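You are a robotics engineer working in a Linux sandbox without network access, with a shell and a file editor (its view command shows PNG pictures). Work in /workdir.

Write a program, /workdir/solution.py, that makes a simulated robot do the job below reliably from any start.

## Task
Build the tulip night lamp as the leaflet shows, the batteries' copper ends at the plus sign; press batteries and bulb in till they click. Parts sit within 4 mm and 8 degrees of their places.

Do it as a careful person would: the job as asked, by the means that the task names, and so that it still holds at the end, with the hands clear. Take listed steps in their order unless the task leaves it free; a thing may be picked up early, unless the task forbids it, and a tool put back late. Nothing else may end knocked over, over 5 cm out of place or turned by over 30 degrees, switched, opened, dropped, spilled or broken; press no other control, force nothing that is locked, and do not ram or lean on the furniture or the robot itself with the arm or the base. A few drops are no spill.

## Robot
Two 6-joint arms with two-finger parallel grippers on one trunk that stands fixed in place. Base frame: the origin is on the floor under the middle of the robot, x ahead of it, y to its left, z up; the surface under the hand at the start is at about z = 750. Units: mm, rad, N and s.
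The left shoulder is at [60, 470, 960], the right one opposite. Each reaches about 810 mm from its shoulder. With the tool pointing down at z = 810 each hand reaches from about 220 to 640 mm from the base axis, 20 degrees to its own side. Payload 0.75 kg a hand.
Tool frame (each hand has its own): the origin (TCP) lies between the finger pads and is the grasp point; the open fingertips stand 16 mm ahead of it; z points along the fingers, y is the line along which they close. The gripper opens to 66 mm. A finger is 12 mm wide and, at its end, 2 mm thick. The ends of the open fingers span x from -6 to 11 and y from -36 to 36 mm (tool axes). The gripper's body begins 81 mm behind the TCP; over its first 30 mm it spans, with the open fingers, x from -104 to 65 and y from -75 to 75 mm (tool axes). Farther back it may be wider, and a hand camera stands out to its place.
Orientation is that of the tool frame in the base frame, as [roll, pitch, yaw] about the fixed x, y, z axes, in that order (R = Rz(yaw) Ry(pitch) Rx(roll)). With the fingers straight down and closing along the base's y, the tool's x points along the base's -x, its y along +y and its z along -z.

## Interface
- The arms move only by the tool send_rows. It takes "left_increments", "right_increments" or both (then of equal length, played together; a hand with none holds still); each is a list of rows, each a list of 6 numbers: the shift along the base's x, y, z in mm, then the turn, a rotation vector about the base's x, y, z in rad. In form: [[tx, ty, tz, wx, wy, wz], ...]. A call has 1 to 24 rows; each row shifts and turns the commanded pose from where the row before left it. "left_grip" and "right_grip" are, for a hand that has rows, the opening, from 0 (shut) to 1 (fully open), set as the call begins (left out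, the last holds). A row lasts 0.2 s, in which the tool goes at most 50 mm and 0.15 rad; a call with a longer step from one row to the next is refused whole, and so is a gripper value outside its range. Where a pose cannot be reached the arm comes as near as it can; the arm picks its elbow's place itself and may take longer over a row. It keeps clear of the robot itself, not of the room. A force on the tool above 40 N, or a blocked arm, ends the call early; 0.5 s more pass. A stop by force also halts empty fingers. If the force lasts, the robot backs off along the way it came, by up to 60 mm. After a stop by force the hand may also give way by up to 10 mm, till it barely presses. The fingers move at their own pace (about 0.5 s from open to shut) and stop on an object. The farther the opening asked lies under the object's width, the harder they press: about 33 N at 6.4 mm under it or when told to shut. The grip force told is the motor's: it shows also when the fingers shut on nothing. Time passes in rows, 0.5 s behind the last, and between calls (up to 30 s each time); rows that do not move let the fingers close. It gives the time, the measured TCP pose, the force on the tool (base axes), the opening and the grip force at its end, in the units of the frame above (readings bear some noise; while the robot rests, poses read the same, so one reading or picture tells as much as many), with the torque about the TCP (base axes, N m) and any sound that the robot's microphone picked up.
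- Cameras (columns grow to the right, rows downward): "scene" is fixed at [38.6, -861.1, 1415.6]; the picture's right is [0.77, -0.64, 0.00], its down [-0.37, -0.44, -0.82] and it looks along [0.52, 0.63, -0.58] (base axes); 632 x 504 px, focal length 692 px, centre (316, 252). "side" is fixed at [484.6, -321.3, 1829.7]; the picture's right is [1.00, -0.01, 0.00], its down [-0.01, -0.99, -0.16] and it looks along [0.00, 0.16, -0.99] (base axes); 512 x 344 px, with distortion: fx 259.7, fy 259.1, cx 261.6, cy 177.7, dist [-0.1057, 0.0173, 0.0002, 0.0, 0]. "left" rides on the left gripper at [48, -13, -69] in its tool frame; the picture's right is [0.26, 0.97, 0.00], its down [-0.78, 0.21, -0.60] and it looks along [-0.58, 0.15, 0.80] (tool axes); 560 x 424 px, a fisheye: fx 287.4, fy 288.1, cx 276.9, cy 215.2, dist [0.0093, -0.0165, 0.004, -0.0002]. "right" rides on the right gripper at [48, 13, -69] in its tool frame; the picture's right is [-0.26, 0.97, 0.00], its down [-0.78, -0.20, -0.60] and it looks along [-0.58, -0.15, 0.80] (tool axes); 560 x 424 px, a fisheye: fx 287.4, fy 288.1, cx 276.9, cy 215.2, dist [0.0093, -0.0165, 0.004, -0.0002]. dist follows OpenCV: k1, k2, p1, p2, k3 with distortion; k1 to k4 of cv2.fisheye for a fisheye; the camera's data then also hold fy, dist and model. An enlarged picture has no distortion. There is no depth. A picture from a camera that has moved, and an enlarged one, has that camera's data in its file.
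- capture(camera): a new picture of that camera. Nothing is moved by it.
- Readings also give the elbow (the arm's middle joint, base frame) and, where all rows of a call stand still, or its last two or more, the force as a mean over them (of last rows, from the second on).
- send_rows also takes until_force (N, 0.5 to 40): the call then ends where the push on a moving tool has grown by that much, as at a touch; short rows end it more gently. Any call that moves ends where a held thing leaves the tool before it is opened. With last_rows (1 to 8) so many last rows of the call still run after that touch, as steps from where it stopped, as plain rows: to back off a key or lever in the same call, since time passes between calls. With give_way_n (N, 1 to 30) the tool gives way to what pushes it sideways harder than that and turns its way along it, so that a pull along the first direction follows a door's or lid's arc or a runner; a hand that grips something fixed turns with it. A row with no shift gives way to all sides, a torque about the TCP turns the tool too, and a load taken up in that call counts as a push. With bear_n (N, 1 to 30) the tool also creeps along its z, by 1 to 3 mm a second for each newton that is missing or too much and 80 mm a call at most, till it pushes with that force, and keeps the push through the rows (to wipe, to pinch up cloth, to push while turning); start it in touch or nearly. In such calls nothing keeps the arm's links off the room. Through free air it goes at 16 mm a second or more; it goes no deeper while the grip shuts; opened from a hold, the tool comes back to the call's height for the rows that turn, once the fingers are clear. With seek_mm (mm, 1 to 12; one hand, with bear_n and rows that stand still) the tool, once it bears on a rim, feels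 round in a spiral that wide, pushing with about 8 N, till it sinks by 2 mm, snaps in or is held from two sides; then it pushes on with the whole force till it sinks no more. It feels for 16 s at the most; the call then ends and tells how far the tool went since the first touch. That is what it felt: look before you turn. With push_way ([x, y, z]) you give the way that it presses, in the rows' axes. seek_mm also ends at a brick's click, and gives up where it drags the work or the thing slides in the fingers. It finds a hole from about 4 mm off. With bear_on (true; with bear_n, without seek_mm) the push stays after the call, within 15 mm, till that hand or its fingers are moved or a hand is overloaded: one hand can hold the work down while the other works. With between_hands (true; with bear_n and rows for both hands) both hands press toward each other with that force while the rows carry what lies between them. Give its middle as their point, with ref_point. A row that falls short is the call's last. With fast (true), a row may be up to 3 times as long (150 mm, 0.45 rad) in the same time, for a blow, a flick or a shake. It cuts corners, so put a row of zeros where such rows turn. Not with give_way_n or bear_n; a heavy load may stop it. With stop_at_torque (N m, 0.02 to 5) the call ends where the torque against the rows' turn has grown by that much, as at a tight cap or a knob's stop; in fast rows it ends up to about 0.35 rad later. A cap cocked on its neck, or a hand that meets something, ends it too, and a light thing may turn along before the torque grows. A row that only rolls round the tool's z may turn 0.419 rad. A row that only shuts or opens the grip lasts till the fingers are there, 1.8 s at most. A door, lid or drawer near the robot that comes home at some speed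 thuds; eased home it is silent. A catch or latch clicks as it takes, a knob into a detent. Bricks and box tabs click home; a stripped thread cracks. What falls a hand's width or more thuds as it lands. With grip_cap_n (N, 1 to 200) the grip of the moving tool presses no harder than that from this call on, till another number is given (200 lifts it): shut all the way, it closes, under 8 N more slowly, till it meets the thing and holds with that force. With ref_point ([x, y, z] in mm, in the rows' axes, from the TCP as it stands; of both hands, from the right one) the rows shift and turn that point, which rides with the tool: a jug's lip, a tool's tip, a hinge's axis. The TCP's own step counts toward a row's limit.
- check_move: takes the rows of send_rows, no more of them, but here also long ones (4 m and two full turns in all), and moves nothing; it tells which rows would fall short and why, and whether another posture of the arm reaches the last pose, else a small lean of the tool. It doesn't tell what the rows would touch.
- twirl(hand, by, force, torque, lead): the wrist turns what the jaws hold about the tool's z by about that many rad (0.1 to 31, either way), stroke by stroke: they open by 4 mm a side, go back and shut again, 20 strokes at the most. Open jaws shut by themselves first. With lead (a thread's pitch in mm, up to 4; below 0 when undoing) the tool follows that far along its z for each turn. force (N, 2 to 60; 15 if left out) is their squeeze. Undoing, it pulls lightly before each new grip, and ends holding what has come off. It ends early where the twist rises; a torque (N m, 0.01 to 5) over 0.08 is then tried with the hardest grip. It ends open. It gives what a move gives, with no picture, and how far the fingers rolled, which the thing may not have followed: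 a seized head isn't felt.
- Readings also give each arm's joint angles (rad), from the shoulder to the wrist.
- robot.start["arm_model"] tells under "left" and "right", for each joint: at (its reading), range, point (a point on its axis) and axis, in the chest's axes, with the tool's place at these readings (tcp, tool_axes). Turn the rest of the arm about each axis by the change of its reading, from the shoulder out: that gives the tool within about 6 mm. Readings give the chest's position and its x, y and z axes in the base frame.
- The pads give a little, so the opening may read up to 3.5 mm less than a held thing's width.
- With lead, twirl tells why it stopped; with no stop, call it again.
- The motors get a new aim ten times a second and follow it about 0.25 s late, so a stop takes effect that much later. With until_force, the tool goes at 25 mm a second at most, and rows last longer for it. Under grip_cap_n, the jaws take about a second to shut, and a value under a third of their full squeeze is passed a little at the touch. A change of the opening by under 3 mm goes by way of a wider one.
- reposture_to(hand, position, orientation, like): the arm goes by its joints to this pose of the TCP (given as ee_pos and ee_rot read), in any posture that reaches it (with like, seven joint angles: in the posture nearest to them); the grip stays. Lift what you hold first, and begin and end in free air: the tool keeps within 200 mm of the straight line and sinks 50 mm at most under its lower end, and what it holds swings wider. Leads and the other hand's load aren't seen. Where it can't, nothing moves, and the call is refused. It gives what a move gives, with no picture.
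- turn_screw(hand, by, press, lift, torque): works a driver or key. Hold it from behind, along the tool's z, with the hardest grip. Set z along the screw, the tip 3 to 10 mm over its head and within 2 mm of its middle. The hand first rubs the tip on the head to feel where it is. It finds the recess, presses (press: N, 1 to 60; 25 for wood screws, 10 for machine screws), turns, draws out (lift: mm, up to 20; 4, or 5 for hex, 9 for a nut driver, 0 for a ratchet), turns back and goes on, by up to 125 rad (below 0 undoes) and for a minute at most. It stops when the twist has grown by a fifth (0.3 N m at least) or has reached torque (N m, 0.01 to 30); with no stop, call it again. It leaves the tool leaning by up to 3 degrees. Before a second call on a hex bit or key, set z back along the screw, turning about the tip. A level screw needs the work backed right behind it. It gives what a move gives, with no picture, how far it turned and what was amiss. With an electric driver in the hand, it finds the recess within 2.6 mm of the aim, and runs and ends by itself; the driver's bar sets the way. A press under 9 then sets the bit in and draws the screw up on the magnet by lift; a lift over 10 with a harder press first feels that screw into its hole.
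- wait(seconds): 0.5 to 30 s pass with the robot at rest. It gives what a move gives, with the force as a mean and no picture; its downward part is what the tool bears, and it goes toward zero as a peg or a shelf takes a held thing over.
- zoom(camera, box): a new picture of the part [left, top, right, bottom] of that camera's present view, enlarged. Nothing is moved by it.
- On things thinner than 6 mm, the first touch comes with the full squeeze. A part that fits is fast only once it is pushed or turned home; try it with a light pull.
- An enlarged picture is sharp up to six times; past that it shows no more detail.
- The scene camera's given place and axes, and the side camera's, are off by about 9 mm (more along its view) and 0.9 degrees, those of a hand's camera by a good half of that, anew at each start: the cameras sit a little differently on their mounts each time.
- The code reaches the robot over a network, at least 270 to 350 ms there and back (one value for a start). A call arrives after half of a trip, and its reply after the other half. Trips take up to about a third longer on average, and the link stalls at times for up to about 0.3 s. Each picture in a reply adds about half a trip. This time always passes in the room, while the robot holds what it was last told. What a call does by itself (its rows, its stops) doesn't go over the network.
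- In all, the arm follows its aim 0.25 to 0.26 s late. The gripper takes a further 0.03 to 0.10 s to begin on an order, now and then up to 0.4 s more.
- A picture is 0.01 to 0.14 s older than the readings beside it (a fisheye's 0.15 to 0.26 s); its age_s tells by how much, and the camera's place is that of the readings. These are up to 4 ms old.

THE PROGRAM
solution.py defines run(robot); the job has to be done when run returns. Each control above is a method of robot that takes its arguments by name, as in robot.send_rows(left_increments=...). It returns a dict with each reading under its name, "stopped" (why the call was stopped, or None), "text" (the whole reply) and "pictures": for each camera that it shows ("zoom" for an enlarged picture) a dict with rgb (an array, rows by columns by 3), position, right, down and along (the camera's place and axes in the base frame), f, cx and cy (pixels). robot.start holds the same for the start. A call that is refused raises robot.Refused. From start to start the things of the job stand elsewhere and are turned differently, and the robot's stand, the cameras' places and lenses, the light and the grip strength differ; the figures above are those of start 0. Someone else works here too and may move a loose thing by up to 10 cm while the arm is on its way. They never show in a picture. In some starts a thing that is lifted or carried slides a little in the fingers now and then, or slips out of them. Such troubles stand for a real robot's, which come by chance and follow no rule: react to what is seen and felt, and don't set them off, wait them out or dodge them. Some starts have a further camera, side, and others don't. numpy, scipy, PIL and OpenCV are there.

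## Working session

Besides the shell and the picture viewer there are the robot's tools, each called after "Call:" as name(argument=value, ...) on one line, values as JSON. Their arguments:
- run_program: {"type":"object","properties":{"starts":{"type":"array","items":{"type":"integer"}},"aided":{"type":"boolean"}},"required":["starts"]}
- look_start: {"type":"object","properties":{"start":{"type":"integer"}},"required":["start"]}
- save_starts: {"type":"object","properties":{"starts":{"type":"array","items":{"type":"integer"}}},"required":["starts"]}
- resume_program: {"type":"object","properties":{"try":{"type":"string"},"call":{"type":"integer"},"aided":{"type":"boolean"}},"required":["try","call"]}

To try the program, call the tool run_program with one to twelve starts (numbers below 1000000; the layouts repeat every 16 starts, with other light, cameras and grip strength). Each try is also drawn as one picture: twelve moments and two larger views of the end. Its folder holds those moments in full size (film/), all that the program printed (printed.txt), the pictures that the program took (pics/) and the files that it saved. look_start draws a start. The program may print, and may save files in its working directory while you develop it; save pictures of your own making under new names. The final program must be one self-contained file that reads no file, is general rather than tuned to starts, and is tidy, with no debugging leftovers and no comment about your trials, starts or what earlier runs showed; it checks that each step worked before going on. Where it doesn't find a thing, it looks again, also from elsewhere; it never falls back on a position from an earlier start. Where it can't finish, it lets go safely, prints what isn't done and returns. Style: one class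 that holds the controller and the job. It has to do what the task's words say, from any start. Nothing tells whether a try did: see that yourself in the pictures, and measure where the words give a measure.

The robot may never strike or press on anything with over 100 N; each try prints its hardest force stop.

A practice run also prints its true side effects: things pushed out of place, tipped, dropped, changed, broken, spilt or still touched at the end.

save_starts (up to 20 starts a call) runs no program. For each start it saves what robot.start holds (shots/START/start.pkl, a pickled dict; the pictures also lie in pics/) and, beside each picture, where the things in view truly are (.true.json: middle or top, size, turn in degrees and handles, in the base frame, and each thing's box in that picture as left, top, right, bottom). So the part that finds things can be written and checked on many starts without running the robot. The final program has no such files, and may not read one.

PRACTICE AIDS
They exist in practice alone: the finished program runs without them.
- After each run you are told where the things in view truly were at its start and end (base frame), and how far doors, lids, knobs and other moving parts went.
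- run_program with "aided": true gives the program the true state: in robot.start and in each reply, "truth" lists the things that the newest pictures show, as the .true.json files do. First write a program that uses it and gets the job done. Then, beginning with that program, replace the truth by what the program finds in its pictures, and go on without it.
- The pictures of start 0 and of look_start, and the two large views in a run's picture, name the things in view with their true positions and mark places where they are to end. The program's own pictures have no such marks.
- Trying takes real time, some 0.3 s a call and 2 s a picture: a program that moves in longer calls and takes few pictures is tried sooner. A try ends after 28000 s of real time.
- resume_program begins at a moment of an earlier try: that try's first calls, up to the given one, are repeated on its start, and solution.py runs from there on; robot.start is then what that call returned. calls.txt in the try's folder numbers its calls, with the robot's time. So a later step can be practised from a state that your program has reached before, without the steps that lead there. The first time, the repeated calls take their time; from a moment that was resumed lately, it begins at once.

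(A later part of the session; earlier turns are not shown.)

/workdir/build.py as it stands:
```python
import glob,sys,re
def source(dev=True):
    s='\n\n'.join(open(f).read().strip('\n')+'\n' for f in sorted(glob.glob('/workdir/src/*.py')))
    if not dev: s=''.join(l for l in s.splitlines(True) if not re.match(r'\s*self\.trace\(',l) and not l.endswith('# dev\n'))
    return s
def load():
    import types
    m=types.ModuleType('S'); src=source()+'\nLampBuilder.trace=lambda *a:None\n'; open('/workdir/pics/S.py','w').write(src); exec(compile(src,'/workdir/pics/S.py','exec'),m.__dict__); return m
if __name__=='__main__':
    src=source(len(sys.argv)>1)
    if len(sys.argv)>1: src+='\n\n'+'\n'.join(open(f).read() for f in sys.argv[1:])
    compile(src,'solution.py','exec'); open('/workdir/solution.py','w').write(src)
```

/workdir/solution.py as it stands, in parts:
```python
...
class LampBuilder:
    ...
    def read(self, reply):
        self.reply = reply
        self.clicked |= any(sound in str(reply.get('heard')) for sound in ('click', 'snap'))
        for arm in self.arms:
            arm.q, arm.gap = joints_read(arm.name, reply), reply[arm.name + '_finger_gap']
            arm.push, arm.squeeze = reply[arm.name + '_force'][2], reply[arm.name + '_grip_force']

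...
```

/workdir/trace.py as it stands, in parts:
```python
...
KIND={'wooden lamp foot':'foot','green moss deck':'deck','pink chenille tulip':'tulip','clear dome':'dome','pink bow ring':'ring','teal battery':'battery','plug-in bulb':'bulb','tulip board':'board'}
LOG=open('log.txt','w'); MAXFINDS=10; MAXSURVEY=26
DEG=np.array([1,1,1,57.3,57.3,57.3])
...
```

Call:
run_program(starts=[181,182,183,184,185,186,187,188,189,190,191,192])

```text
start 181: the program ran to its end; ended at 7618 s after 2404 calls; force stops 0; side effects: none; picture: runs/035_start181/film.png
truly, at the start (base frame, mm): wooden lamp foot middle [482.0, -217.0, 771.0], turned 79.0 degrees; green moss deck middle [416.0, -392.0, 770.0], turned 18.0 degrees; pink chenille tulip middle [343.0, 150.0, 810.0], turned -83.0 degrees; pink chenille tulip middle [353.0, 76.0, 810.0], turned -83.0 degrees; pink chenille tulip middle [363.0, 1.0, 810.0], turned -83.0 degrees; clear dome middle [460.0, -567.0, 841.0], turned -18.0 degrees; pink bow ring middle [286.0, -292.0, 757.0], turned -31.0 degrees; teal battery middle [251.0, -169.0, 757.0], turned -81.0 degrees; teal battery middle [412.0, 69.0, 762.0], turned 10.0 degrees; plug-in bulb middle [276.0, 160.0, 765.0], turned 87.0 degrees; tulip board middle [311.0, 70.0, 764.0], turned -83.0 degrees; dome board middle [357.0, -475.0, 754.0], turned -88.0 degrees; night lamp leaflet middle [721.0, -102.0, 926.0], turned -89.0 degrees; green floral tape roll middle [510.0, 295.0, 756.0], turned -90.0 degrees
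truly, at the end (base frame, mm): wooden lamp foot middle [482.0, -217.0, 771.0], turned 79.0 degrees; green moss deck middle [482.0, -216.0, 792.0], turned 80.0 degrees; pink chenille tulip middle [342.0, 146.0, 810.0], turned -84.0 degrees; pink chenille tulip middle [352.0, 71.0, 810.0], turned -83.0 degrees; pink chenille tulip middle [362.0, -3.0, 810.0], turned -83.0 degrees; clear dome middle [460.0, -567.0, 841.0], turned -18.0 degrees; pink bow ring middle [286.0, -292.0, 757.0], turned -31.0 degrees; teal battery middle [503.0, -221.0, 769.0], turned 80.0 degrees; plug-in bulb middle [145.0, 81.0, 53.0], turned 60.0 degrees; dome board middle [357.0, -475.0, 754.0], turned -88.0 degrees; spare glue stick middle [475.0, 420.0, 753.0], turned -86.0 degrees; pliers middle [548.0, 398.0, 758.0], turned -80.0 degrees; green floral tape roll middle [510.0, 295.0, 756.0], turned -90.0 degrees
truly, parts that move: glue gun switch turns from -12 (shut) to 12 (open) degrees: 12 at the start, 12 to 12 on the way, 12 at the end
Stopped: the bulb was lost. Not in the lamp: tulip, dome, bulb, ring.

start 182: the program ran to its end; ended at 1037 s after 531 calls; force stops 0; side effects: none; picture: runs/035_start182/film.png
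truly, at the start (base frame, mm): wooden lamp foot middle [566.0, -191.0, 771.0], turned -90.0 degrees; green moss deck middle [591.0, -358.0, 767.0], turned -29.0 degrees; pink chenille tulip middle [440.0, 96.0, 810.0], turned -86.0 degrees; pink chenille tulip middle [446.0, 22.0, 810.0], turned -86.0 degrees; pink chenille tulip middle [451.0, -53.0, 810.0], turned -86.0 degrees; clear dome middle [397.0, -516.0, 842.0], turned -95.0 degrees; pink bow ring middle [417.0, -152.0, 757.0], turned 142.0 degrees; teal battery middle [582.0, -17.0, 757.0], turned -71.0 degrees; teal battery middle [423.0, 227.0, 757.0], turned -47.0 degrees; plug-in bulb middle [399.0, 13.0, 765.0], turned -12.0 degrees; tulip board middle [403.0, 19.0, 764.0], turned -86.0 degrees; dome board middle [465.0, -449.0, 754.0], turned -89.0 degrees; green floral tape roll middle [610.0, 295.0, 756.0], turned -90.0 degrees
truly, at the end (base frame, mm): wooden lamp foot middle [566.0, -191.0, 771.0], turned -90.0 degrees; green moss deck middle [565.0, -192.0, 792.0], turned 30.0 degrees; pink chenille tulip middle [587.0, -196.0, 839.0], turned -80.0 degrees; pink chenille tulip middle [558.0, -173.0, 839.0], turned -119.0 degrees; pink chenille tulip middle [559.0, -210.0, 839.0], turned -89.0 degrees; clear dome middle [567.0, -190.0, 869.0], turned -81.0 degrees; pink bow ring middle [562.0, -190.0, 935.0], turned -89.0 degrees; teal battery middle [587.0, -191.0, 769.0], turned -90.0 degrees; plug-in bulb middle [565.0, -192.0, 814.0], turned 131.0 degrees; dome board middle [465.0, -449.0, 754.0], turned -89.0 degrees; spare glue stick middle [575.0, 420.0, 753.0], turned -86.0 degrees
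truly, parts that move: glue gun trigger turns from 0 (shut) to 22 (open) degrees: -0 at the start, -0 to -0 on the way, -0 at the end

start 183: the program ran to its end; ended at 835 s after 432 calls; force stops 0; side effects: none; picture: runs/035_start183/film.png
truly, at the start (base frame, mm): wooden lamp foot middle [495.0, -137.0, 771.0], turned -180.0 degrees; green moss deck middle [327.0, -336.0, 770.0], turned -157.0 degrees; pink chenille tulip middle [340.0, 116.0, 810.0], turned -91.0 degrees; pink chenille tulip middle [339.0, 41.0, 810.0], turned -91.0 degrees; pink chenille tulip middle [338.0, -34.0, 810.0], turned -91.0 degrees; clear dome middle [545.0, -305.0, 834.0], turned 91.0 degrees; pink bow ring middle [344.0, -136.0, 757.0], turned 0.0 degrees; teal battery middle [281.0, -6.0, 765.0], turned -91.0 degrees; teal battery middle [384.0, 307.0, 757.0], turned -145.0 degrees; plug-in bulb middle [355.0, -227.0, 761.0], turned 13.0 degrees; tulip board middle [297.0, 41.0, 764.0], turned -91.0 degrees; green floral tape roll middle [510.0, 345.0, 756.0], turned -90.0 degrees; dome board middle [334.0, -389.0, 754.0], turned -96.0 degrees; spare glue stick middle [475.0, 470.0, 753.0], turned -86.0 degrees; pliers middle [548.0, 448.0, 758.0], turned -80.0 degrees; pink pipe cleaner flower middle [608.0, 180.0, 769.0], turned -84.0 degrees
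truly, at the end (base frame, mm): wooden lamp foot middle [495.0, -136.0, 771.0], turned -180.0 degrees; green moss deck middle [496.0, -136.0, 792.0], turned -60.0 degrees; pink chenille tulip middle [517.0, -123.0, 839.0], turned -99.0 degrees; pink chenille tulip middle [482.0, -125.0, 839.0], turned -106.0 degrees; pink chenille tulip middle [499.0, -158.0, 839.0], turned -57.0 degrees; clear dome middle [495.0, -135.0, 869.0], turned 112.0 degrees; pink bow ring middle [495.0, -131.0, 935.0], turned 179.0 degrees; teal battery middle [495.0, -157.0, 770.0], turned -180.0 degrees; teal battery middle [495.0, -115.0, 769.0], turned 179.0 degrees; plug-in bulb middle [496.0, -136.0, 814.0], turned 62.0 degrees; dome board middle [334.0, -389.0, 754.0], turned -96.0 degrees; spare glue stick middle [475.0, 470.0, 753.0], turned -86.0 degrees; green floral tape roll middle [510.0, 345.0, 756.0], turned -90.0 degrees; pliers middle [548.0, 448.0, 758.0], turned -80.0 degrees

start 184: the program ran to its end; ended at 1132 s after 584 calls; force stops 0; side effects: none; picture: runs/035_start184/film.png
truly, at the start (base frame, mm): wooden lamp foot middle [512.0, -204.0, 771.0], turned 125.0 degrees; green moss deck middle [416.0, -406.0, 770.0], turned 44.0 degrees; pink chenille tulip middle [478.0, 115.0, 810.0], turned -90.0 degrees; pink chenille tulip middle [478.0, 40.0, 810.0], turned -90.0 degrees; pink chenille tulip middle [478.0, -35.0, 810.0], turned -90.0 degrees; clear dome middle [528.0, -593.0, 842.0], turned -162.0 degrees; pink bow ring middle [357.0, 113.0, 765.0], turned 124.0 degrees; teal battery middle [455.0, 173.0, 757.0], turned 180.0 degrees; teal battery middle [372.0, -189.0, 757.0], turned 108.0 degrees; plug-in bulb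 middle [543.0, -28.0, 757.0], turned 106.0 degrees; tulip board middle [435.0, 40.0, 764.0], turned -90.0 degrees; dome board middle [448.0, -488.0, 754.0], turned -92.0 degrees; night lamp leaflet middle [750.0, -97.0, 926.0], turned -88.0 degrees
truly, at the end (base frame, mm): wooden lamp foot middle [512.0, -203.0, 771.0], turned 125.0 degrees; green moss deck middle [513.0, -204.0, 792.0], turned 6.0 degrees; pink chenille tulip middle [528.0, -214.0, 839.0], turned 140.0 degrees; pink chenille tulip middle [511.0, -179.0, 839.0], turned -174.0 degrees; pink chenille tulip middle [497.0, -211.0, 839.0], turned -107.0 degrees; clear dome middle [513.0, -203.0, 869.0], turned -117.0 degrees; pink bow ring middle [517.0, -200.0, 935.0], turned 124.0 degrees; teal battery middle [529.0, -191.0, 770.0], turned 125.0 degrees; teal battery middle [495.0, -216.0, 770.0], turned 125.0 degrees; plug-in bulb middle [513.0, -204.0, 815.0], turned 2.0 degrees; dome board middle [448.0, -488.0, 754.0], turned -92.0 degrees; spare glue stick middle [575.0, 420.0, 753.0], turned -86.0 degrees
truly, parts that move: glue gun trigger turns from 0 (shut) to 22 (open) degrees: -0 at the start, -0 to -0 on the way, -0 at the end; glue gun switch turns from -12 (shut) to 12 (open) degrees: 12 at the start, 12 to 12 on the way, 12 at the end

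start 185: the program ran to its end; ended at 847 s after 448 calls; force stops 0; side effects: none; picture: runs/035_start185/film.png
truly, at the start (base frame, mm): wooden lamp foot middle [295.0, -169.0, 771.0], turned -87.0 degrees; green moss deck middle [452.0, -253.0, 769.0], turned 168.0 degrees; pink chenille tulip middle [370.0, 171.0, 810.0], turned -91.0 degrees; pink chenille tulip middle [369.0, 96.0, 810.0], turned -91.0 degrees; pink chenille tulip middle [368.0, 21.0, 810.0], turned -91.0 degrees; clear dome middle [383.0, -495.0, 842.0], turned -122.0 degrees; pink bow ring middle [421.0, -58.0, 757.0], turned 166.0 degrees; teal battery middle [266.0, 207.0, 765.0], turned 31.0 degrees; teal battery middle [254.0, -50.0, 757.0], turned 38.0 degrees; plug-in bulb middle [467.0, 1.0, 757.0], turned 75.0 degrees; tulip board middle [326.0, 96.0, 764.0], turned -91.0 degrees; green floral tape roll middle [510.0, 345.0, 756.0], turned -90.0 degrees; dome board middle [354.0, -409.0, 754.0], turned -89.0 degrees; night lamp leaflet middle [698.0, -47.0, 926.0], turned -92.0 degrees; spare glue stick middle [475.0, 470.0, 753.0], turned -86.0 degrees
truly, at the end (base frame, mm): wooden lamp foot middle [295.0, -167.0, 771.0], turned -87.0 degrees; green moss deck middle [296.0, -166.0, 792.0], turned 154.0 degrees; pink chenille tulip middle [313.0, -166.0, 839.0], turned 177.0 degrees; pink chenille tulip middle [286.0, -153.0, 839.0], turned -160.0 degrees; pink chenille tulip middle [290.0, -186.0, 839.0], turned -92.0 degrees; clear dome middle [296.0, -168.0, 869.0], turned -63.0 degrees; pink bow ring middle [291.0, -168.0, 935.0], turned -85.0 degrees; teal battery middle [274.0, -168.0, 769.0], turned -86.0 degrees; teal battery middle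 [316.0, -166.0, 770.0], turned -87.0 degrees; plug-in bulb middle [296.0, -166.0, 814.0], turned -161.0 degrees; dome board middle [354.0, -409.0, 754.0], turned -89.0 degrees; spare glue stick middle [475.0, 470.0, 753.0], turned -86.0 degrees; green floral tape roll middle [510.0, 345.0, 756.0], turned -90.0 degrees; pliers middle [548.0, 448.0, 758.0], turned -80.0 degrees
truly, parts that move: glue gun trigger turns from 0 (shut) to 22 (open) degrees: -0 at the start, -0 to -0 on the way, -0 at the end

start 186: the program ran to its end; ended at 1047 s after 522 calls; force stops 0; side effects: none; picture: runs/035_start186/film.png
truly, at the start (base frame, mm): wooden lamp foot middle [585.0, -230.0, 771.0], turned -99.0 degrees; green moss deck middle [410.0, -416.0, 770.0], turned 80.0 degrees; pink chenille tulip middle [478.0, 65.0, 810.0], turned -90.0 degrees; pink chenille tulip middle [478.0, -10.0, 810.0], turned -90.0 degrees; pink chenille tulip middle [478.0, -85.0, 810.0], turned -90.0 degrees; clear dome middle [582.0, -571.0, 840.0], turned 101.0 degrees; pink bow ring middle [374.0, 137.0, 757.0], turned 67.0 degrees; teal battery middle [557.0, 21.0, 757.0], turned -94.0 degrees; teal battery middle [389.0, -199.0, 757.0], turned 72.0 degrees; plug-in bulb middle [433.0, -252.0, 757.0], turned 0.0 degrees; tulip board middle [435.0, -10.0, 764.0], turned -90.0 degrees; dome board middle [472.0, -499.0, 754.0], turned -87.0 degrees; green floral tape roll middle [610.0, 245.0, 756.0], turned -90.0 degrees; night lamp leaflet middle [804.0, -160.0, 926.0], turned -91.0 degrees; spare glue stick middle [575.0, 370.0, 753.0], turned -86.0 degrees
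truly, at the end (base frame, mm): wooden lamp foot middle [585.0, -229.0, 771.0], turned -98.0 degrees; green moss deck middle [586.0, -229.0, 792.0], turned 142.0 degrees; pink chenille tulip middle [602.0, -233.0, 839.0], turned -120.0 degrees; pink chenille tulip middle [582.0, -210.0, 839.0], turned -156.0 degrees; pink chenille tulip middle [573.0, -241.0, 839.0], turned -100.0 degrees; clear dome middle [584.0, -227.0, 869.0], turned 127.0 degrees; pink bow ring middle [580.0, -226.0, 935.0], turned -100.0 degrees; teal battery middle [564.0, -226.0, 769.0], turned -99.0 degrees; teal battery middle [606.0, -232.0, 770.0], turned -99.0 degrees; plug-in bulb middle [586.0, -228.0, 814.0], turned -173.0 degrees; dome board middle [472.0, -499.0, 754.0], turned -87.0 degrees; spare glue stick middle [575.0, 370.0, 753.0], turned -86.0 degrees

start 187: the program ran to its end; ended at 772 s after 405 calls; force stops 0; side effects: none; picture: runs/035_start187/film.png
truly, at the start (base frame, mm): wooden lamp foot middle [332.0, -251.0, 771.0], turned -3.0 degrees; green moss deck middle [321.0, -408.0, 770.0], turned 105.0 degrees; pink chenille tulip middle [377.0, 48.0, 810.0], turned -88.0 degrees; pink chenille tulip middle [379.0, -27.0, 810.0], turned -88.0 degrees; pink chenille tulip middle [382.0, -102.0, 810.0], turned -88.0 degrees; clear dome middle [425.0, -650.0, 842.0], turned -88.0 degrees; pink bow ring middle [452.0, -308.0, 757.0], turned -95.0 degrees; teal battery middle [513.0, -89.0, 757.0], turned 59.0 degrees; teal battery middle [464.0, -219.0, 757.0], turned -159.0 degrees; plug-in bulb middle [480.0, -156.0, 757.0], turned 36.0 degrees; tulip board middle [337.0, -28.0, 764.0], turned -88.0 degrees; dome board middle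 [374.0, -544.0, 754.0], turned -98.0 degrees; green floral tape roll middle [510.0, 245.0, 756.0], turned -90.0 degrees; night lamp leaflet middle [686.0, -160.0, 926.0], turned -87.0 degrees
truly, at the end (base frame, mm): wooden lamp foot middle [263.0, -263.0, 771.0], turned -3.0 degrees; green moss deck middle [264.0, -262.0, 792.0], turned 118.0 degrees; pink chenille tulip middle [261.0, -244.0, 839.0], turned -72.0 degrees; pink chenille tulip middle [277.0, -270.0, 839.0], turned -39.0 degrees; pink chenille tulip middle [242.0, -270.0, 839.0], turned -110.0 degrees; clear dome middle [262.0, -263.0, 869.0], turned -18.0 degrees; pink bow ring middle [262.0, -268.0, 935.0], turned -4.0 degrees; teal battery middle [262.0, -283.0, 769.0], turned -3.0 degrees; teal battery middle [264.0, -241.0, 770.0], turned -4.0 degrees; plug-in bulb middle [264.0, -262.0, 814.0], turned -114.0 degrees; dome board middle [374.0, -544.0, 754.0], turned -98.0 degrees; spare glue stick middle [475.0, 370.0, 753.0], turned -86.0 degrees; pliers middle [548.0, 348.0, 758.0], turned -80.0 degrees; green floral tape roll middle [510.0, 245.0, 756.0], turned -90.0 degrees
truly, parts that move: glue gun trigger turns from 0 (shut) to 22 (open) degrees: -0 at the start, -0 to -0 on the way, -0 at the end; glue gun switch turns from -12 (shut) to 12 (open) degrees: 12 at the start, 12 to 12 on the way, 12 at the end

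start 188: the program ran to its end; ended at 819 s after 424 calls; force stops 0; side effects: none; picture: runs/035_start188/film.png
truly, at the start (base frame, mm): wooden lamp foot middle [478.0, -242.0, 771.0], turned -43.0 degrees; green moss deck middle [439.0, -491.0, 770.0], turned -1.0 degrees; pink chenille tulip middle [347.0, 82.0, 810.0], turned -80.0 degrees; pink chenille tulip middle [361.0, 9.0, 810.0], turned -80.0 degrees; pink chenille tulip middle [374.0, -65.0, 810.0], turned -80.0 degrees; clear dome middle [286.0, -589.0, 842.0], turned 75.0 degrees; pink bow ring middle [335.0, -176.0, 757.0], turned 162.0 degrees; teal battery middle [307.0, -61.0, 765.0], turned -164.0 degrees; teal battery middle [291.0, -343.0, 757.0], turned -133.0 degrees; plug-in bulb middle [333.0, -243.0, 757.0], turned 68.0 degrees; tulip board middle [319.0, 1.0, 764.0], turned -80.0 degrees; green floral tape roll middle [510.0, 245.0, 756.0], turned -90.0 degrees; dome board middle [355.0, -546.0, 754.0], turned -94.0 degrees; night lamp leaflet middle [725.0, -144.0, 926.0], turned -88.0 degrees; pink pipe cleaner flower middle [608.0, 80.0, 769.0], turned -84.0 degrees; spare glue stick middle [475.0, 370.0, 753.0], turned -86.0 degrees
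truly, at the end (base frame, mm): wooden lamp foot middle [478.0, -241.0, 771.0], turned -43.0 degrees; green moss deck middle [479.0, -241.0, 792.0], turned 79.0 degrees; pink chenille tulip middle [487.0, -225.0, 839.0], turned -106.0 degrees; pink chenille tulip middle [484.0, -255.0, 839.0], turned -83.0 degrees; pink chenille tulip middle [458.0, -233.0, 839.0], turned -142.0 degrees; clear dome middle [477.0, -241.0, 869.0], turned 129.0 degrees; pink bow ring middle [474.0, -244.0, 935.0], turned -45.0 degrees; teal battery middle [463.0, -256.0, 769.0], turned -44.0 degrees; teal battery middle [492.0, -226.0, 769.0], turned -44.0 degrees; plug-in bulb middle [479.0, -241.0, 814.0], turned -159.0 degrees; dome board middle [355.0, -546.0, 754.0], turned -94.0 degrees; spare glue stick middle [475.0, 370.0, 753.0], turned -86.0 degrees; pliers middle [548.0, 348.0, 758.0], turned -80.0 degrees; green floral tape roll middle [510.0, 245.0, 756.0], turned -90.0 degrees

start 189: the program ran to its end; ended at 967 s after 490 calls; force stops 0; side effects: none; picture: runs/035_start189/film.png
truly, at the start (base frame, mm): wooden lamp foot middle [438.0, -123.0, 771.0], turned -96.0 degrees; green moss deck middle [330.0, -308.0, 770.0], turned 140.0 degrees; pink chenille tulip middle [342.0, 237.0, 810.0], turned -87.0 degrees; pink chenille tulip middle [346.0, 162.0, 810.0], turned -87.0 degrees; pink chenille tulip middle [350.0, 87.0, 810.0], turned -87.0 degrees; clear dome middle [514.0, -315.0, 839.0], turned 177.0 degrees; pink bow ring middle [254.0, -22.0, 757.0], turned 13.0 degrees; teal battery middle [356.0, -15.0, 757.0], turned -37.0 degrees; teal battery middle [286.0, 211.0, 765.0], turned -163.0 degrees; plug-in bulb middle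 [397.0, 122.0, 761.0], turned -49.0 degrees; tulip board middle [303.0, 160.0, 764.0], turned -87.0 degrees; green floral tape roll middle [510.0, 395.0, 756.0], turned -90.0 degrees; dome board middle [386.0, -399.0, 754.0], turned -93.0 degrees; spare glue stick middle [475.0, 520.0, 753.0], turned -86.0 degrees; night lamp leaflet middle [732.0, 8.0, 926.0], turned -87.0 degrees; pliers middle [548.0, 498.0, 758.0], turned -80.0 degrees
truly, at the end (base frame, mm): wooden lamp foot middle [441.0, -120.0, 771.0], turned -96.0 degrees; green moss deck middle [442.0, -120.0, 792.0], turned 143.0 degrees; pink chenille tulip middle [464.0, -119.0, 839.0], turned -17.0 degrees; pink chenille tulip middle [431.0, -105.0, 839.0], turned -139.0 degrees; pink chenille tulip middle [426.0, -139.0, 839.0], turned -66.0 degrees; clear dome middle [441.0, -121.0, 869.0], turned -156.0 degrees; pink bow ring middle [436.0, -121.0, 935.0], turned -97.0 degrees; teal battery middle [462.0, -122.0, 770.0], turned -97.0 degrees; teal battery middle [420.0, -118.0, 769.0], turned -96.0 degrees; plug-in bulb middle [442.0, -120.0, 814.0], turned 56.0 degrees; dome board middle [386.0, -399.0, 754.0], turned -93.0 degrees; spare glue stick middle [475.0, 520.0, 753.0], turned -86.0 degrees; green floral tape roll middle [510.0, 395.0, 756.0], turned -90.0 degrees; pliers middle [548.0, 498.0, 758.0], turned -80.0 degrees; tulip board middle [303.0, 160.0, 764.0], turned -87.0 degrees

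start 190: the program ran to its end; ended at 1045 s after 534 calls; force stops 0; side effects: none; picture: runs/035_start190/film.png
truly, at the start (base frame, mm): wooden lamp foot middle [484.0, -58.0, 771.0], turned -87.0 degrees; green moss deck middle [416.0, -295.0, 770.0], turned 176.0 degrees; pink chenille tulip middle [415.0, 262.0, 810.0], turned -98.0 degrees; pink chenille tulip middle [404.0, 188.0, 810.0], turned -98.0 degrees; pink chenille tulip middle [393.0, 114.0, 810.0], turned -98.0 degrees; clear dome middle [391.0, -428.0, 842.0], turned 88.0 degrees; pink bow ring middle [554.0, 61.0, 757.0], turned -84.0 degrees; teal battery middle [393.0, 323.0, 762.0], turned 56.0 degrees; teal battery middle [323.0, -123.0, 757.0], turned -134.0 degrees; plug-in bulb middle [373.0, -193.0, 765.0], turned 55.0 degrees; tulip board middle [362.0, 194.0, 764.0], turned -98.0 degrees; dome board middle [436.0, -328.0, 754.0], turned -99.0 degrees
truly, at the end (base frame, mm): wooden lamp foot middle [484.0, -56.0, 771.0], turned -87.0 degrees; green moss deck middle [485.0, -56.0, 792.0], turned 152.0 degrees; pink chenille tulip middle [508.0, -52.0, 839.0], turned -159.0 degrees; pink chenille tulip middle [475.0, -39.0, 839.0], turned -156.0 degrees; pink chenille tulip middle [474.0, -70.0, 839.0], turned -85.0 degrees; clear dome middle [484.0, -58.0, 869.0], turned 141.0 degrees; pink bow ring middle [479.0, -58.0, 935.0], turned -87.0 degrees; teal battery middle [463.0, -57.0, 769.0], turned -86.0 degrees; teal battery middle [505.0, -55.0, 769.0], turned -87.0 degrees; plug-in bulb middle [485.0, -56.0, 814.0], turned 60.0 degrees; dome board middle [435.0, -328.0, 754.0], turned -98.0 degrees; tulip board middle [361.0, 194.0, 764.0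], turned -98.0 degrees; green floral tape roll middle [560.0, 445.0, 756.0], turned -90.0 degrees; spare glue stick middle [525.0, 570.0, 753.0], turned -86.0 degrees
truly, parts that move: glue gun trigger turns from 0 (shut) to 22 (open) degrees: -0 at the start, -0 to -0 on the way, -0 at the end; glue gun switch turns from -12 (shut) to 12 (open) degrees: 12 at the start, 12 to 12 on the way, 12 at the end

start 191: the program ran to its end; ended at 1209 s after 586 calls; force stops 0; side effects: none; picture: runs/035_start191/film.png
truly, at the start (base frame, mm): wooden lamp foot middle [344.0, -154.0, 771.0], turned 89.0 degrees; green moss deck middle [403.0, -367.0, 770.0], turned -83.0 degrees; pink chenille tulip middle [428.0, 165.0, 810.0], turned -90.0 degrees; pink chenille tulip middle [428.0, 90.0, 810.0], turned -90.0 degrees; pink chenille tulip middle [428.0, 15.0, 810.0], turned -90.0 degrees; clear dome middle [373.0, -506.0, 842.0], turned 87.0 degrees; pink bow ring middle [519.0, -102.0, 757.0], turned -39.0 degrees; teal battery middle [522.0, 60.0, 757.0], turned 67.0 degrees; teal battery middle [445.0, 246.0, 757.0], turned -138.0 degrees; plug-in bulb middle [416.0, 251.0, 757.0], turned -67.0 degrees; tulip board middle [385.0, 90.0, 764.0], turned -90.0 degrees; green floral tape roll middle [560.0, 345.0, 756.0], turned -90.0 degrees
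truly, at the end (base frame, mm): wooden lamp foot middle [344.0, -154.0, 771.0], turned 89.0 degrees; green moss deck middle [346.0, -154.0, 792.0], turned -30.0 degrees; pink chenille tulip middle [359.0, -138.0, 839.0], turned 177.0 degrees; pink chenille tulip middle [356.0, -167.0, 839.0], turned -65.0 degrees; pink chenille tulip middle [329.0, -151.0, 839.0], turned -144.0 degrees; clear dome middle [346.0, -154.0, 869.0], turned 141.0 degrees; pink bow ring middle [350.0, -154.0, 935.0], turned 85.0 degrees; teal battery middle [324.0, -154.0, 770.0], turned 89.0 degrees; teal battery middle [366.0, -155.0, 769.0], turned 89.0 degrees; plug-in bulb middle [346.0, -154.0, 814.0], turned 48.0 degrees; dome board middle [413.0, -445.0, 754.0], turned -83.0 degrees; spare glue stick middle [525.0, 470.0, 753.0], turned -86.0 degrees; green floral tape roll middle [560.0, 345.0, 756.0], turned -90.0 degrees; pliers middle [598.0, 448.0, 758.0], turned -80.0 degrees
truly, parts that move: glue gun switch turns from -12 (shut) to 12 (open) degrees: 12 at the start, 12 to 12 on the way, 12 at the end

start 192: the program ran to its end; ended at 1000 s after 516 calls; force stops 0; side effects: none; picture: runs/035_start192/film.png
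truly, at the start (base frame, mm): wooden lamp foot middle [574.0, -199.0, 771.0], turned -176.0 degrees; green moss deck middle [432.0, -387.0, 770.0], turned -43.0 degrees; pink chenille tulip middle [469.0, 109.0, 810.0], turned -85.0 degrees; pink chenille tulip middle [476.0, 34.0, 810.0], turned -85.0 degrees; pink chenille tulip middle [483.0, -40.0, 810.0], turned -85.0 degrees; clear dome middle [485.0, -574.0, 842.0], turned -80.0 degrees; pink bow ring middle [578.0, -63.0, 757.0], turned 49.0 degrees; teal battery middle [376.0, 168.0, 757.0], turned 165.0 degrees; teal battery middle [416.0, -211.0, 757.0], turned 26.0 degrees; plug-in bulb middle [341.0, -239.0, 757.0], turned 136.0 degrees; tulip board middle [434.0, 30.0, 764.0], turned -85.0 degrees; green floral tape roll middle [610.0, 295.0, 756.0], turned -90.0 degrees
truly, at the end (base frame, mm): wooden lamp foot middle [575.0, -199.0, 771.0], turned -176.0 degrees; green moss deck middle [575.0, -198.0, 792.0], turned -57.0 degrees; pink chenille tulip middle [596.0, -184.0, 839.0], turned -135.0 degrees; pink chenille tulip middle [572.0, -220.0, 839.0], turned -121.0 degrees; pink chenille tulip middle [558.0, -194.0, 839.0], turned -150.0 degrees; clear dome middle [574.0, -198.0, 869.0], turned -53.0 degrees; pink bow ring middle [573.0, -194.0, 935.0], turned -176.0 degrees; teal battery middle [573.0, -178.0, 769.0], turned -178.0 degrees; teal battery middle [576.0, -220.0, 769.0], turned -177.0 degrees; plug-in bulb middle [575.0, -198.0, 814.0], turned 71.0 degrees; dome board middle [476.0, -487.0, 754.0], turned -91.0 degrees
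truly, parts that move: glue gun trigger turns from 0 (shut) to 22 (open) degrees: -0 at the start, -0 to -0 on the way, -0 at the end; glue gun switch turns from -12 (shut) to 12 (open) degrees: 12 at the start, 12 to 12 on the way, 12 at the end
```

```bash
cd /workdir; df -h . | tail -1; ls runs/035_start181 | head; ls runs/035_start181/pics | wc -l; ls runs/035_start181/pics | head -5; wc -l runs/035_start181/calls.txt; grep -nE "thud|left the tool|snap|click|stopped" runs/035_start181/calls.txt | cut -c1-220 | head -20; sed -n 255,262p runs/035_start181/calls.txt | cut -c1-250; wc -l mc0.txt
```

```text
/dev/vda        252G  6.6G   75G   9% /
calls.txt
film
film.png
pics
printed.txt
solution.py
4058
000_left.json
000_left.png
000_right.json
000_right.png
000_scene.json
2404 runs/035_start181/calls.txt
255 528.2 s zoom
256 532.2 s zoom
257 536.1 s zoom
258 541.8 s send_rows
259 542.1 s capture
260 542.6 s zoom
261 546.4 s zoom
262 550.3 s zoom
400 mc0.txt
```

View /workdir/runs/035_start181/film.png

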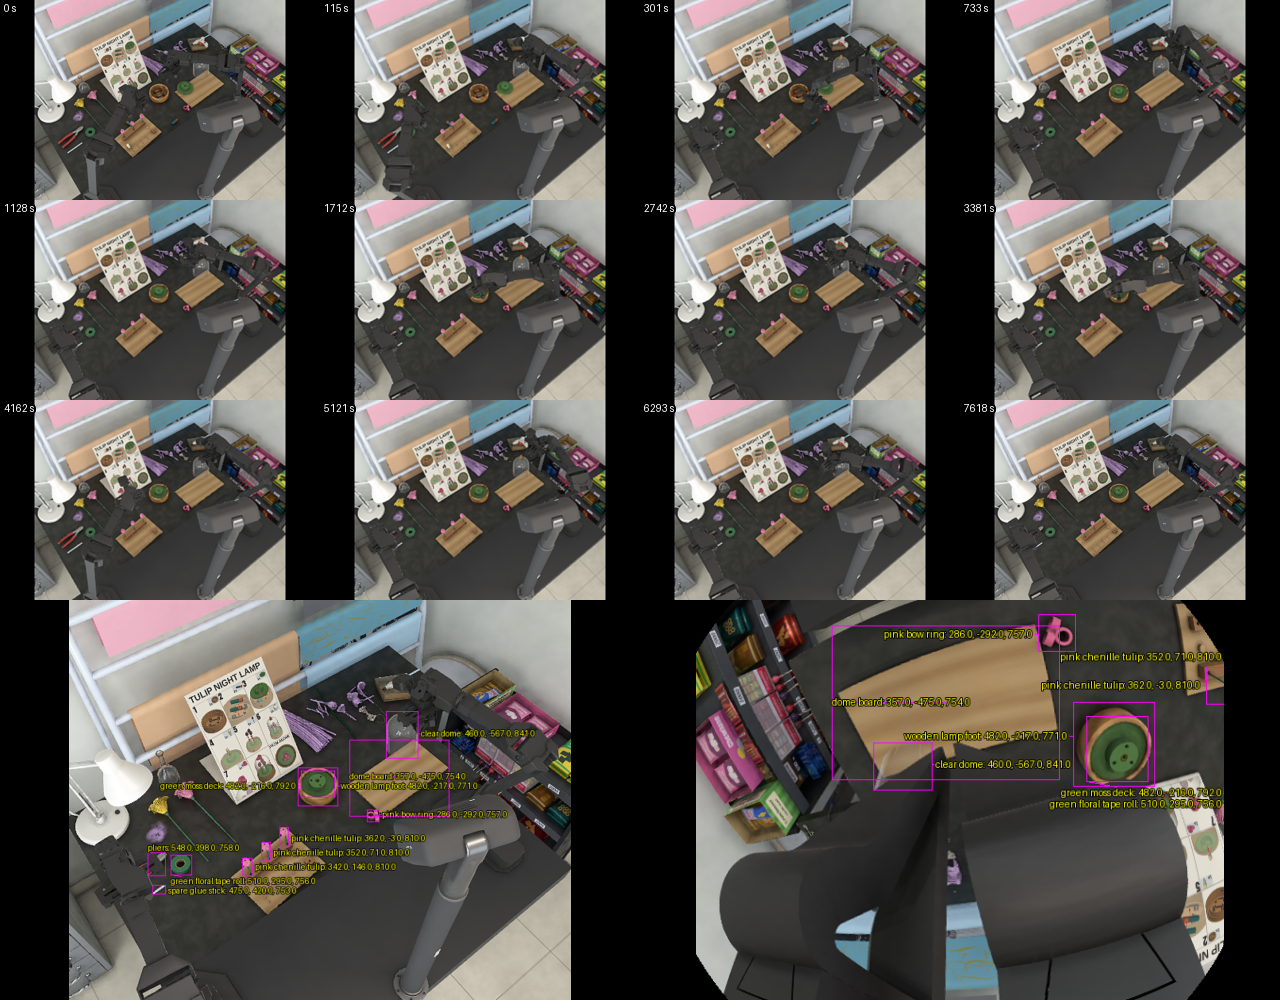

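```bash
cd /workdir; sed -n 205,252p runs/035_start181/calls.txt | awk '{printf "%s:%s:%s ", $1,$2,substr($4,1,4)}'; echo; awk '$4=="zoom"||$4=="capture"{n++; if($1>205&&$1<250) printf "%s->%d ",$1,n}' runs/035_start181/calls.txt; echo; ls runs/035_start181/pics | grep png | sed -n 88,115p | tr '\n' ' '; cat mont.py; grep -n "def runview" -A14 dev.py
```

```text
205:401.0:send 206:401.4:zoom 207:404.3:send 208:406.3:send 209:406.6:zoom 210:413.3:send 211:414.7:send 212:415.0:zoom 213:421.2:send 214:423.6:send 215:423.9:zoom 216:424.6:capt 217:425.2:zoom 218:429.3:zoom 219:433.2:zoom 220:437.2:zoom 221:441.0:zoom 222:448.6:send 223:449.0:zoom 224:452.7:send 225:453.0:zoom 226:459.7:send 227:460.0:zoom 228:462.0:send 229:464.5:send 230:465.9:send 231:467.1:send 232:468.6:send 233:470.0:send 234:471.6:send 235:473.1:send 236:475.1:send 237:477.9:send 238:478.2:zoom 239:479.4:capt 240:479.9:zoom 241:483.9:zoom 242:489.9:send 243:490.2:zoom 244:491.4:capt 245:491.9:zoom 246:501.4:send 247:503.4:send 248:503.8:capt 249:504.4:zoom 250:508.2:zoom 251:512.0:zoom 252:516.0:zoom 
206->82 209->83 212->84 215->85 216->86 217->87 218->88 219->89 220->90 221->91 223->92 225->93 227->94 238->95 239->96 240->97 241->98 243->99 244->100 245->101 248->102 249->103 
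1031_zoom.png 1032_zoom.png 1034_right.png 1035_zoom.png 1036_zoom.png 1037_zoom.png 1038_zoom.png 1039_zoom.png 103_zoom.png 1040_zoom.png 1041_zoom.png 1042_zoom.png 1044_right.png 1045_zoom.png 1046_zoom.png 1047_zoom.png 1048_zoom.png 1049_zoom.png 1052_left.png 1053_zoom.png 1054_zoom.png 1055_zoom.png 1057_zoom.png 1058_zoom.png 1059_zoom.png 1060_zoom.png 1061_zoom.png 1062_zoom.png import sys
from PIL import Image, ImageDraw
out=sys.argv[1]; cols=int(sys.argv[2]); sc=float(sys.argv[3]); fs=sys.argv[4:]
ims=[Image.open(f).convert('RGB') for f in fs]
w=int(max(i.width for i in ims)*sc); h=int(max(i.height for i in ims)*sc)
rows=(len(ims)+cols-1)//cols
M=Image.new('RGB',(w*cols,h*rows))
for k,(i,f) in enumerate(zip(ims,fs)):
    i=i.resize((int(i.width*sc),int(i.height*sc)),Image.LANCZOS)
    ImageDraw.Draw(i).text((3,3),f.split('/')[-1][:-4],fill=(255,255,0))
    M.paste(i,((k%cols)*w,(k//cols)*h))
M.save(out)
90:def runview(run,n,S=None):
91-    """the view of look call n in a traced run"""
92-    V=pickle.load(open(f'runs/{run}/views.pkl','rb')); i=[k for k,v in enumerate(V) if v['n']==n][0]; r=V[i]
93-    f=[f for f in sorted(glob.glob(f'runs/{run}/pics/*.png')) if '/000_' not in f][i-len(V)]; p=loadpic(f); p0=loadpic(sorted(glob.glob(f'runs/*_start{run.split("start")[1]}/pics/000_{r["hand"]}.png'))[-1])
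94-    v=Record(lens=lens_of(p),T=r['T'],tints={},tone=cv2.GaussianBlur(p['rgb']*colour_gains(p0['rgb']),(0,0),.6),rec=r,arm=sys.intern(r['hand']),q=r['q'],rgb=p['rgb'],whole='model' in p)
95-    tool=forward(SHOULDERS[r['hand']]+r['error'][12:],r['q']+r['error'][:6]); v.tool=tool
96-    m=finger_mask(lens_of(p0),inv(tool)@v.T,r['gap'],p0['rgb'].shape[:2])
97-    if not v.whole:
98-        grid=np.stack(np.meshgrid(np.arange(560),np.arange(560)),-1); m=sample(m,project(lens_of(p0),rays_of(v,grid)@v.T[:3,:3]))
99-    v.mask=m; return v
```

```bash
cd /workdir; P=runs/035_start181/pics; python3 mont.py pics/m.png 4 0.6 $P/209_* $P/212_*.png $P/215_*.png $P/216_*.png $P/221_*.png $P/223_*.png $P/225_*.png $P/227_*.png $P/238_*.png $P/239_*.png $P/243_*.png $P/244_*.png 2>&1 | tail -1; python3 mont.py pics/m.png 4 0.6 $(for n in 212 215 216 217 221 223 225 227 238 239 243 244; do ls $P/${n}_*.png; done)
```

```text
FileNotFoundError: [Errno 2] No such file or directory: 'runs/035_start181/pics/209_*'ls: cannot access 'runs/035_start181/pics/212_*.png': No such file or directory
ls: cannot access 'runs/035_start181/pics/216_*.png': No such file or directory
ls: cannot access 'runs/035_start181/pics/221_*.png': No such file or directory
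ls: cannot access 'runs/035_start181/pics/223_*.png': No such file or directory
ls: cannot access 'runs/035_start181/pics/225_*.png': No such file or directory
ls: cannot access 'runs/035_start181/pics/227_*.png': No such file or directory
ls: cannot access 'runs/035_start181/pics/238_*.png': No such file or directory
ls: cannot access 'runs/035_start181/pics/239_*.png': No such file or directory
ls: cannot access 'runs/035_start181/pics/244_*.png': No such file or directory
```

View /workdir/pics/m.png

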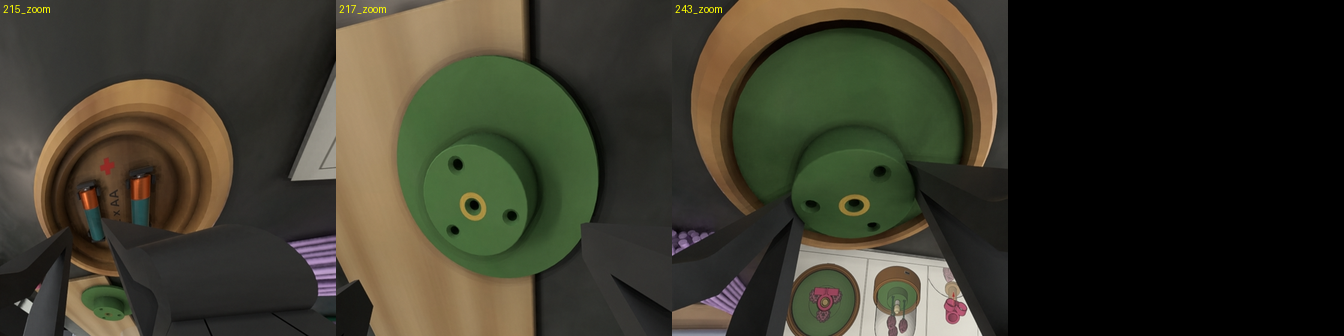

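```bash
cd /workdir; P=runs/035_start181/pics; ls $P | grep png | grep -v '^000_' | sort -n > /tmp/l.txt; python3 mont.py pics/m.png 4 0.6 $(for n in 84 85 86 87 91 92 93 94 95 96 99 100; do echo $P/$(sed -n ${n}p /tmp/l.txt); done)
```

```text
(no output)
```

View /workdir/pics/m.png

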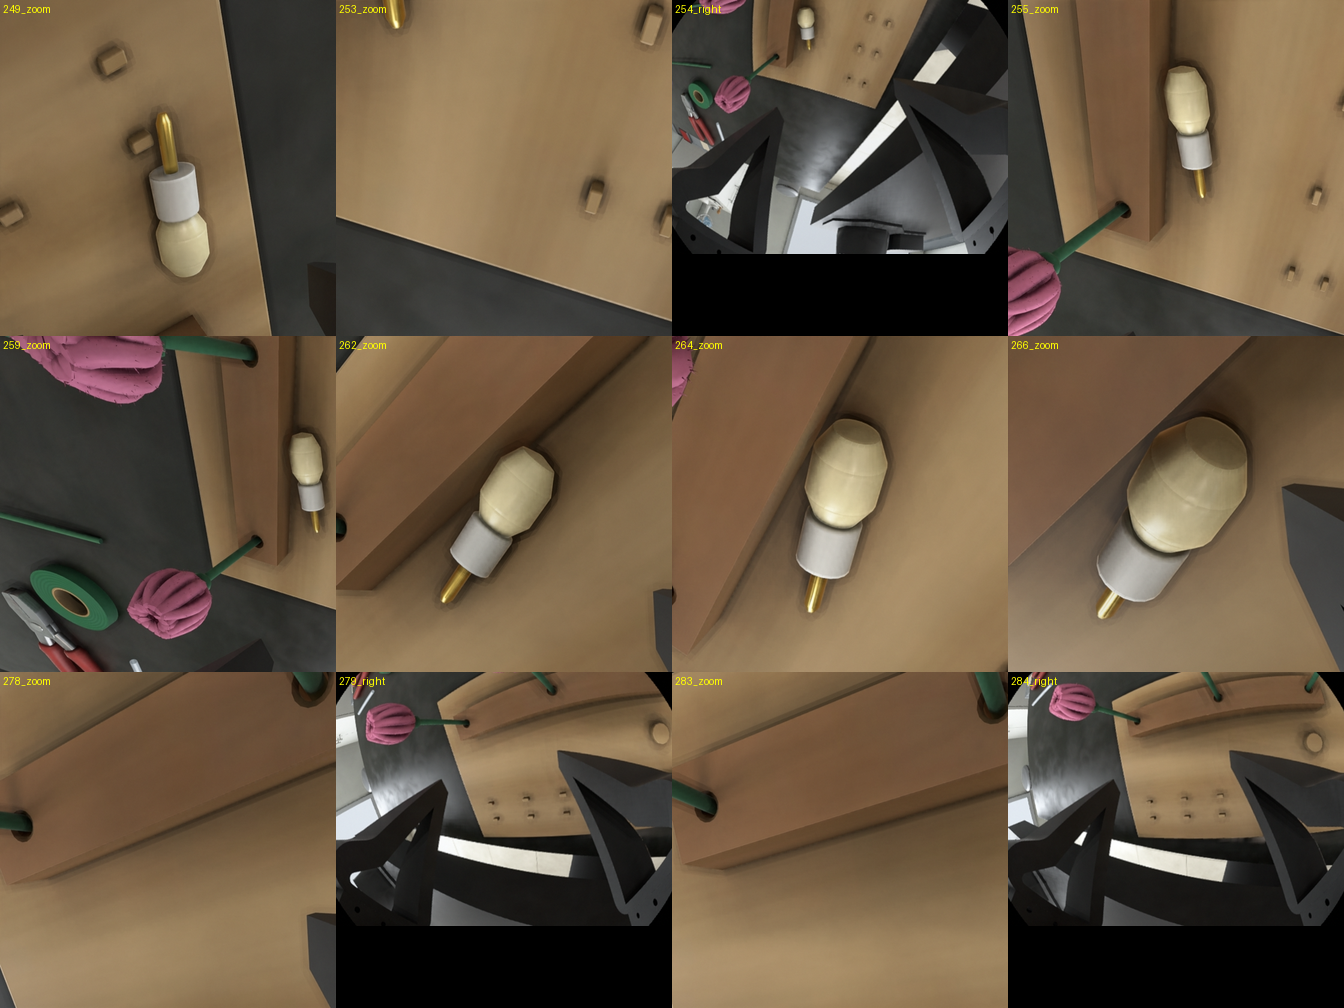

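```bash
cd /workdir; python3 - <<'EOF'
import re,numpy as np,collections
L=open('mc0.txt').read().strip().split('\n'); w=np.array([float(l.split()[1]) for l in L])
print([(t,int((w>t).sum())) for t in (12,20,30,45,60,90,900)])
c=collections.Counter()
for l in L:
    for m in re.finditer(r'(\w+) ([lr])(\d+)/(-?\d+)\*?\(s([\d.]+)([^)]*)\)',l):
        for k,d,r in re.findall(r'(\w+) (-?[\d.]+) r(\d+)',m[6]):
            if float(d)<0: c[m[1],k,'tip' if int(r)<5 else 'finger' if int(r)<10 else 'body']+=1
print(c.most_common())
for l in L:
    if float(l.split()[1])>50: print(l.split()[0],[m[0] for m in re.finditer(r'\w+ (inf|[lr](\d+)/-?\d+\*?(\([^)]*\))?)',l) if m[1]=='inf' or int(m[2])>50][:3], l[-60:] if 'Error' in l else '', l.split()[1])
EOF
python3 build.py trace.py; sed -i 's/MAXSURVEY=26/MAXSURVEY=14/' solution.py
```

```text
[(12, 109), (20, 42), (30, 25), (45, 14), (60, 9), (90, 6), (900, 5)]
[(('bat', 'board', 'tip'), 17), (('Rrin', 'tulip', 'body'), 7), (('Rrin', 'lamp', 'finger'), 7), (('bat', 'foot', 'finger'), 5), (('bat', 'tulip', 'body'), 4), (('bul', 'lamp', 'finger'), 3), (('Rrin', 'deck', 'finger'), 3), (('bat', 'ring', 'tip'), 2), (('bat', 'leaflet', 'tip'), 2), (('bul', 'board', 'tip'), 2), (('rin', 'dome', 'body'), 2), (('Rrin', 'bulb', 'body'), 1), (('bat', 'tulip', 'finger'), 1), (('bat', 'board', 'body'), 1), (('bat', 'leaflet', 'body'), 1), (('bat', 'dome', 'body'), 1), (('rin', 'board', 'tip'), 1), (('bat', 'foot', 'body'), 1), (('rin', 'board', 'finger'), 1), (('rin', 'lamp', 'finger'), 1), (('bat', 'bulb', 'finger'), 1)]
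45 ['Rrin r62/30*(s0.2 tulip -7.4 r14 tulip -5.2 r14 lamp -9.2 r6 deck -4.7 r6 bulb -4.1 r14)']  62
52 ['52 inf', 'rin inf']  inf
53 ['53 inf', 'rin inf']  inf
55 ['55 inf', 'dom inf']  inf
84 ['Rrin r63/30*(s0.8 tulip -6.1 r14 lamp -10.9 r9 deck -3.5 r9)']  63
110 ['rin l58/30*(s0.2)']  58
159 ['Rrin r83/30*(s2.9 tulip -9.8 r14 lamp -11.1 r9 deck -0.8 r9)']  83
197 ['rin l204/-30*(s0.4)']  204
269 ['269 inf', 'rin inf']  inf
385 ['385 inf', 'rin inf']  inf
```

Call:
run_program(starts=[181], aided=true)

```text
start 181: the program ran to its end; ended at 1004 s after 511 calls; force stops 0; side effects: none; picture: runs/036_start181/film.png
truly, at the start (base frame, mm): wooden lamp foot middle [482.0, -217.0, 771.0], turned 79.0 degrees; green moss deck middle [416.0, -392.0, 770.0], turned 18.0 degrees; pink chenille tulip middle [343.0, 150.0, 810.0], turned -83.0 degrees; pink chenille tulip middle [353.0, 76.0, 810.0], turned -83.0 degrees; pink chenille tulip middle [363.0, 1.0, 810.0], turned -83.0 degrees; clear dome middle [460.0, -567.0, 841.0], turned -18.0 degrees; pink bow ring middle [286.0, -292.0, 757.0], turned -31.0 degrees; teal battery middle [251.0, -169.0, 757.0], turned -81.0 degrees; teal battery middle [412.0, 69.0, 762.0], turned 10.0 degrees; plug-in bulb middle [276.0, 160.0, 765.0], turned 87.0 degrees; tulip board middle [311.0, 70.0, 764.0], turned -83.0 degrees; dome board middle [357.0, -475.0, 754.0], turned -88.0 degrees; night lamp leaflet middle [721.0, -102.0, 926.0], turned -89.0 degrees; green floral tape roll middle [510.0, 295.0, 756.0], turned -90.0 degrees
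truly, at the end (base frame, mm): wooden lamp foot middle [485.0, -217.0, 771.0], turned 79.0 degrees; green moss deck middle [485.0, -216.0, 792.0], turned 80.0 degrees; pink chenille tulip middle [502.0, -202.0, 839.0], turned -157.0 degrees; pink chenille tulip middle [493.0, -239.0, 839.0], turned -97.0 degrees; pink chenille tulip middle [463.0, -216.0, 839.0], turned -118.0 degrees; clear dome middle [486.0, -217.0, 869.0], turned 23.0 degrees; pink bow ring middle [490.0, -217.0, 935.0], turned 83.0 degrees; teal battery middle [505.0, -221.0, 770.0], turned 80.0 degrees; plug-in bulb middle [485.0, -216.0, 814.0], turned 78.0 degrees; dome board middle [357.0, -475.0, 754.0], turned -88.0 degrees; spare glue stick middle [475.0, 420.0, 753.0], turned -86.0 degrees; pliers middle [548.0, 398.0, 758.0], turned -80.0 degrees; green floral tape roll middle [510.0, 295.0, 756.0], turned -90.0 degrees
truly, parts that move: glue gun trigger turns from 0 (shut) to 22 (open) degrees: -0 at the start, -0 to -0 on the way, -0 at the end
```

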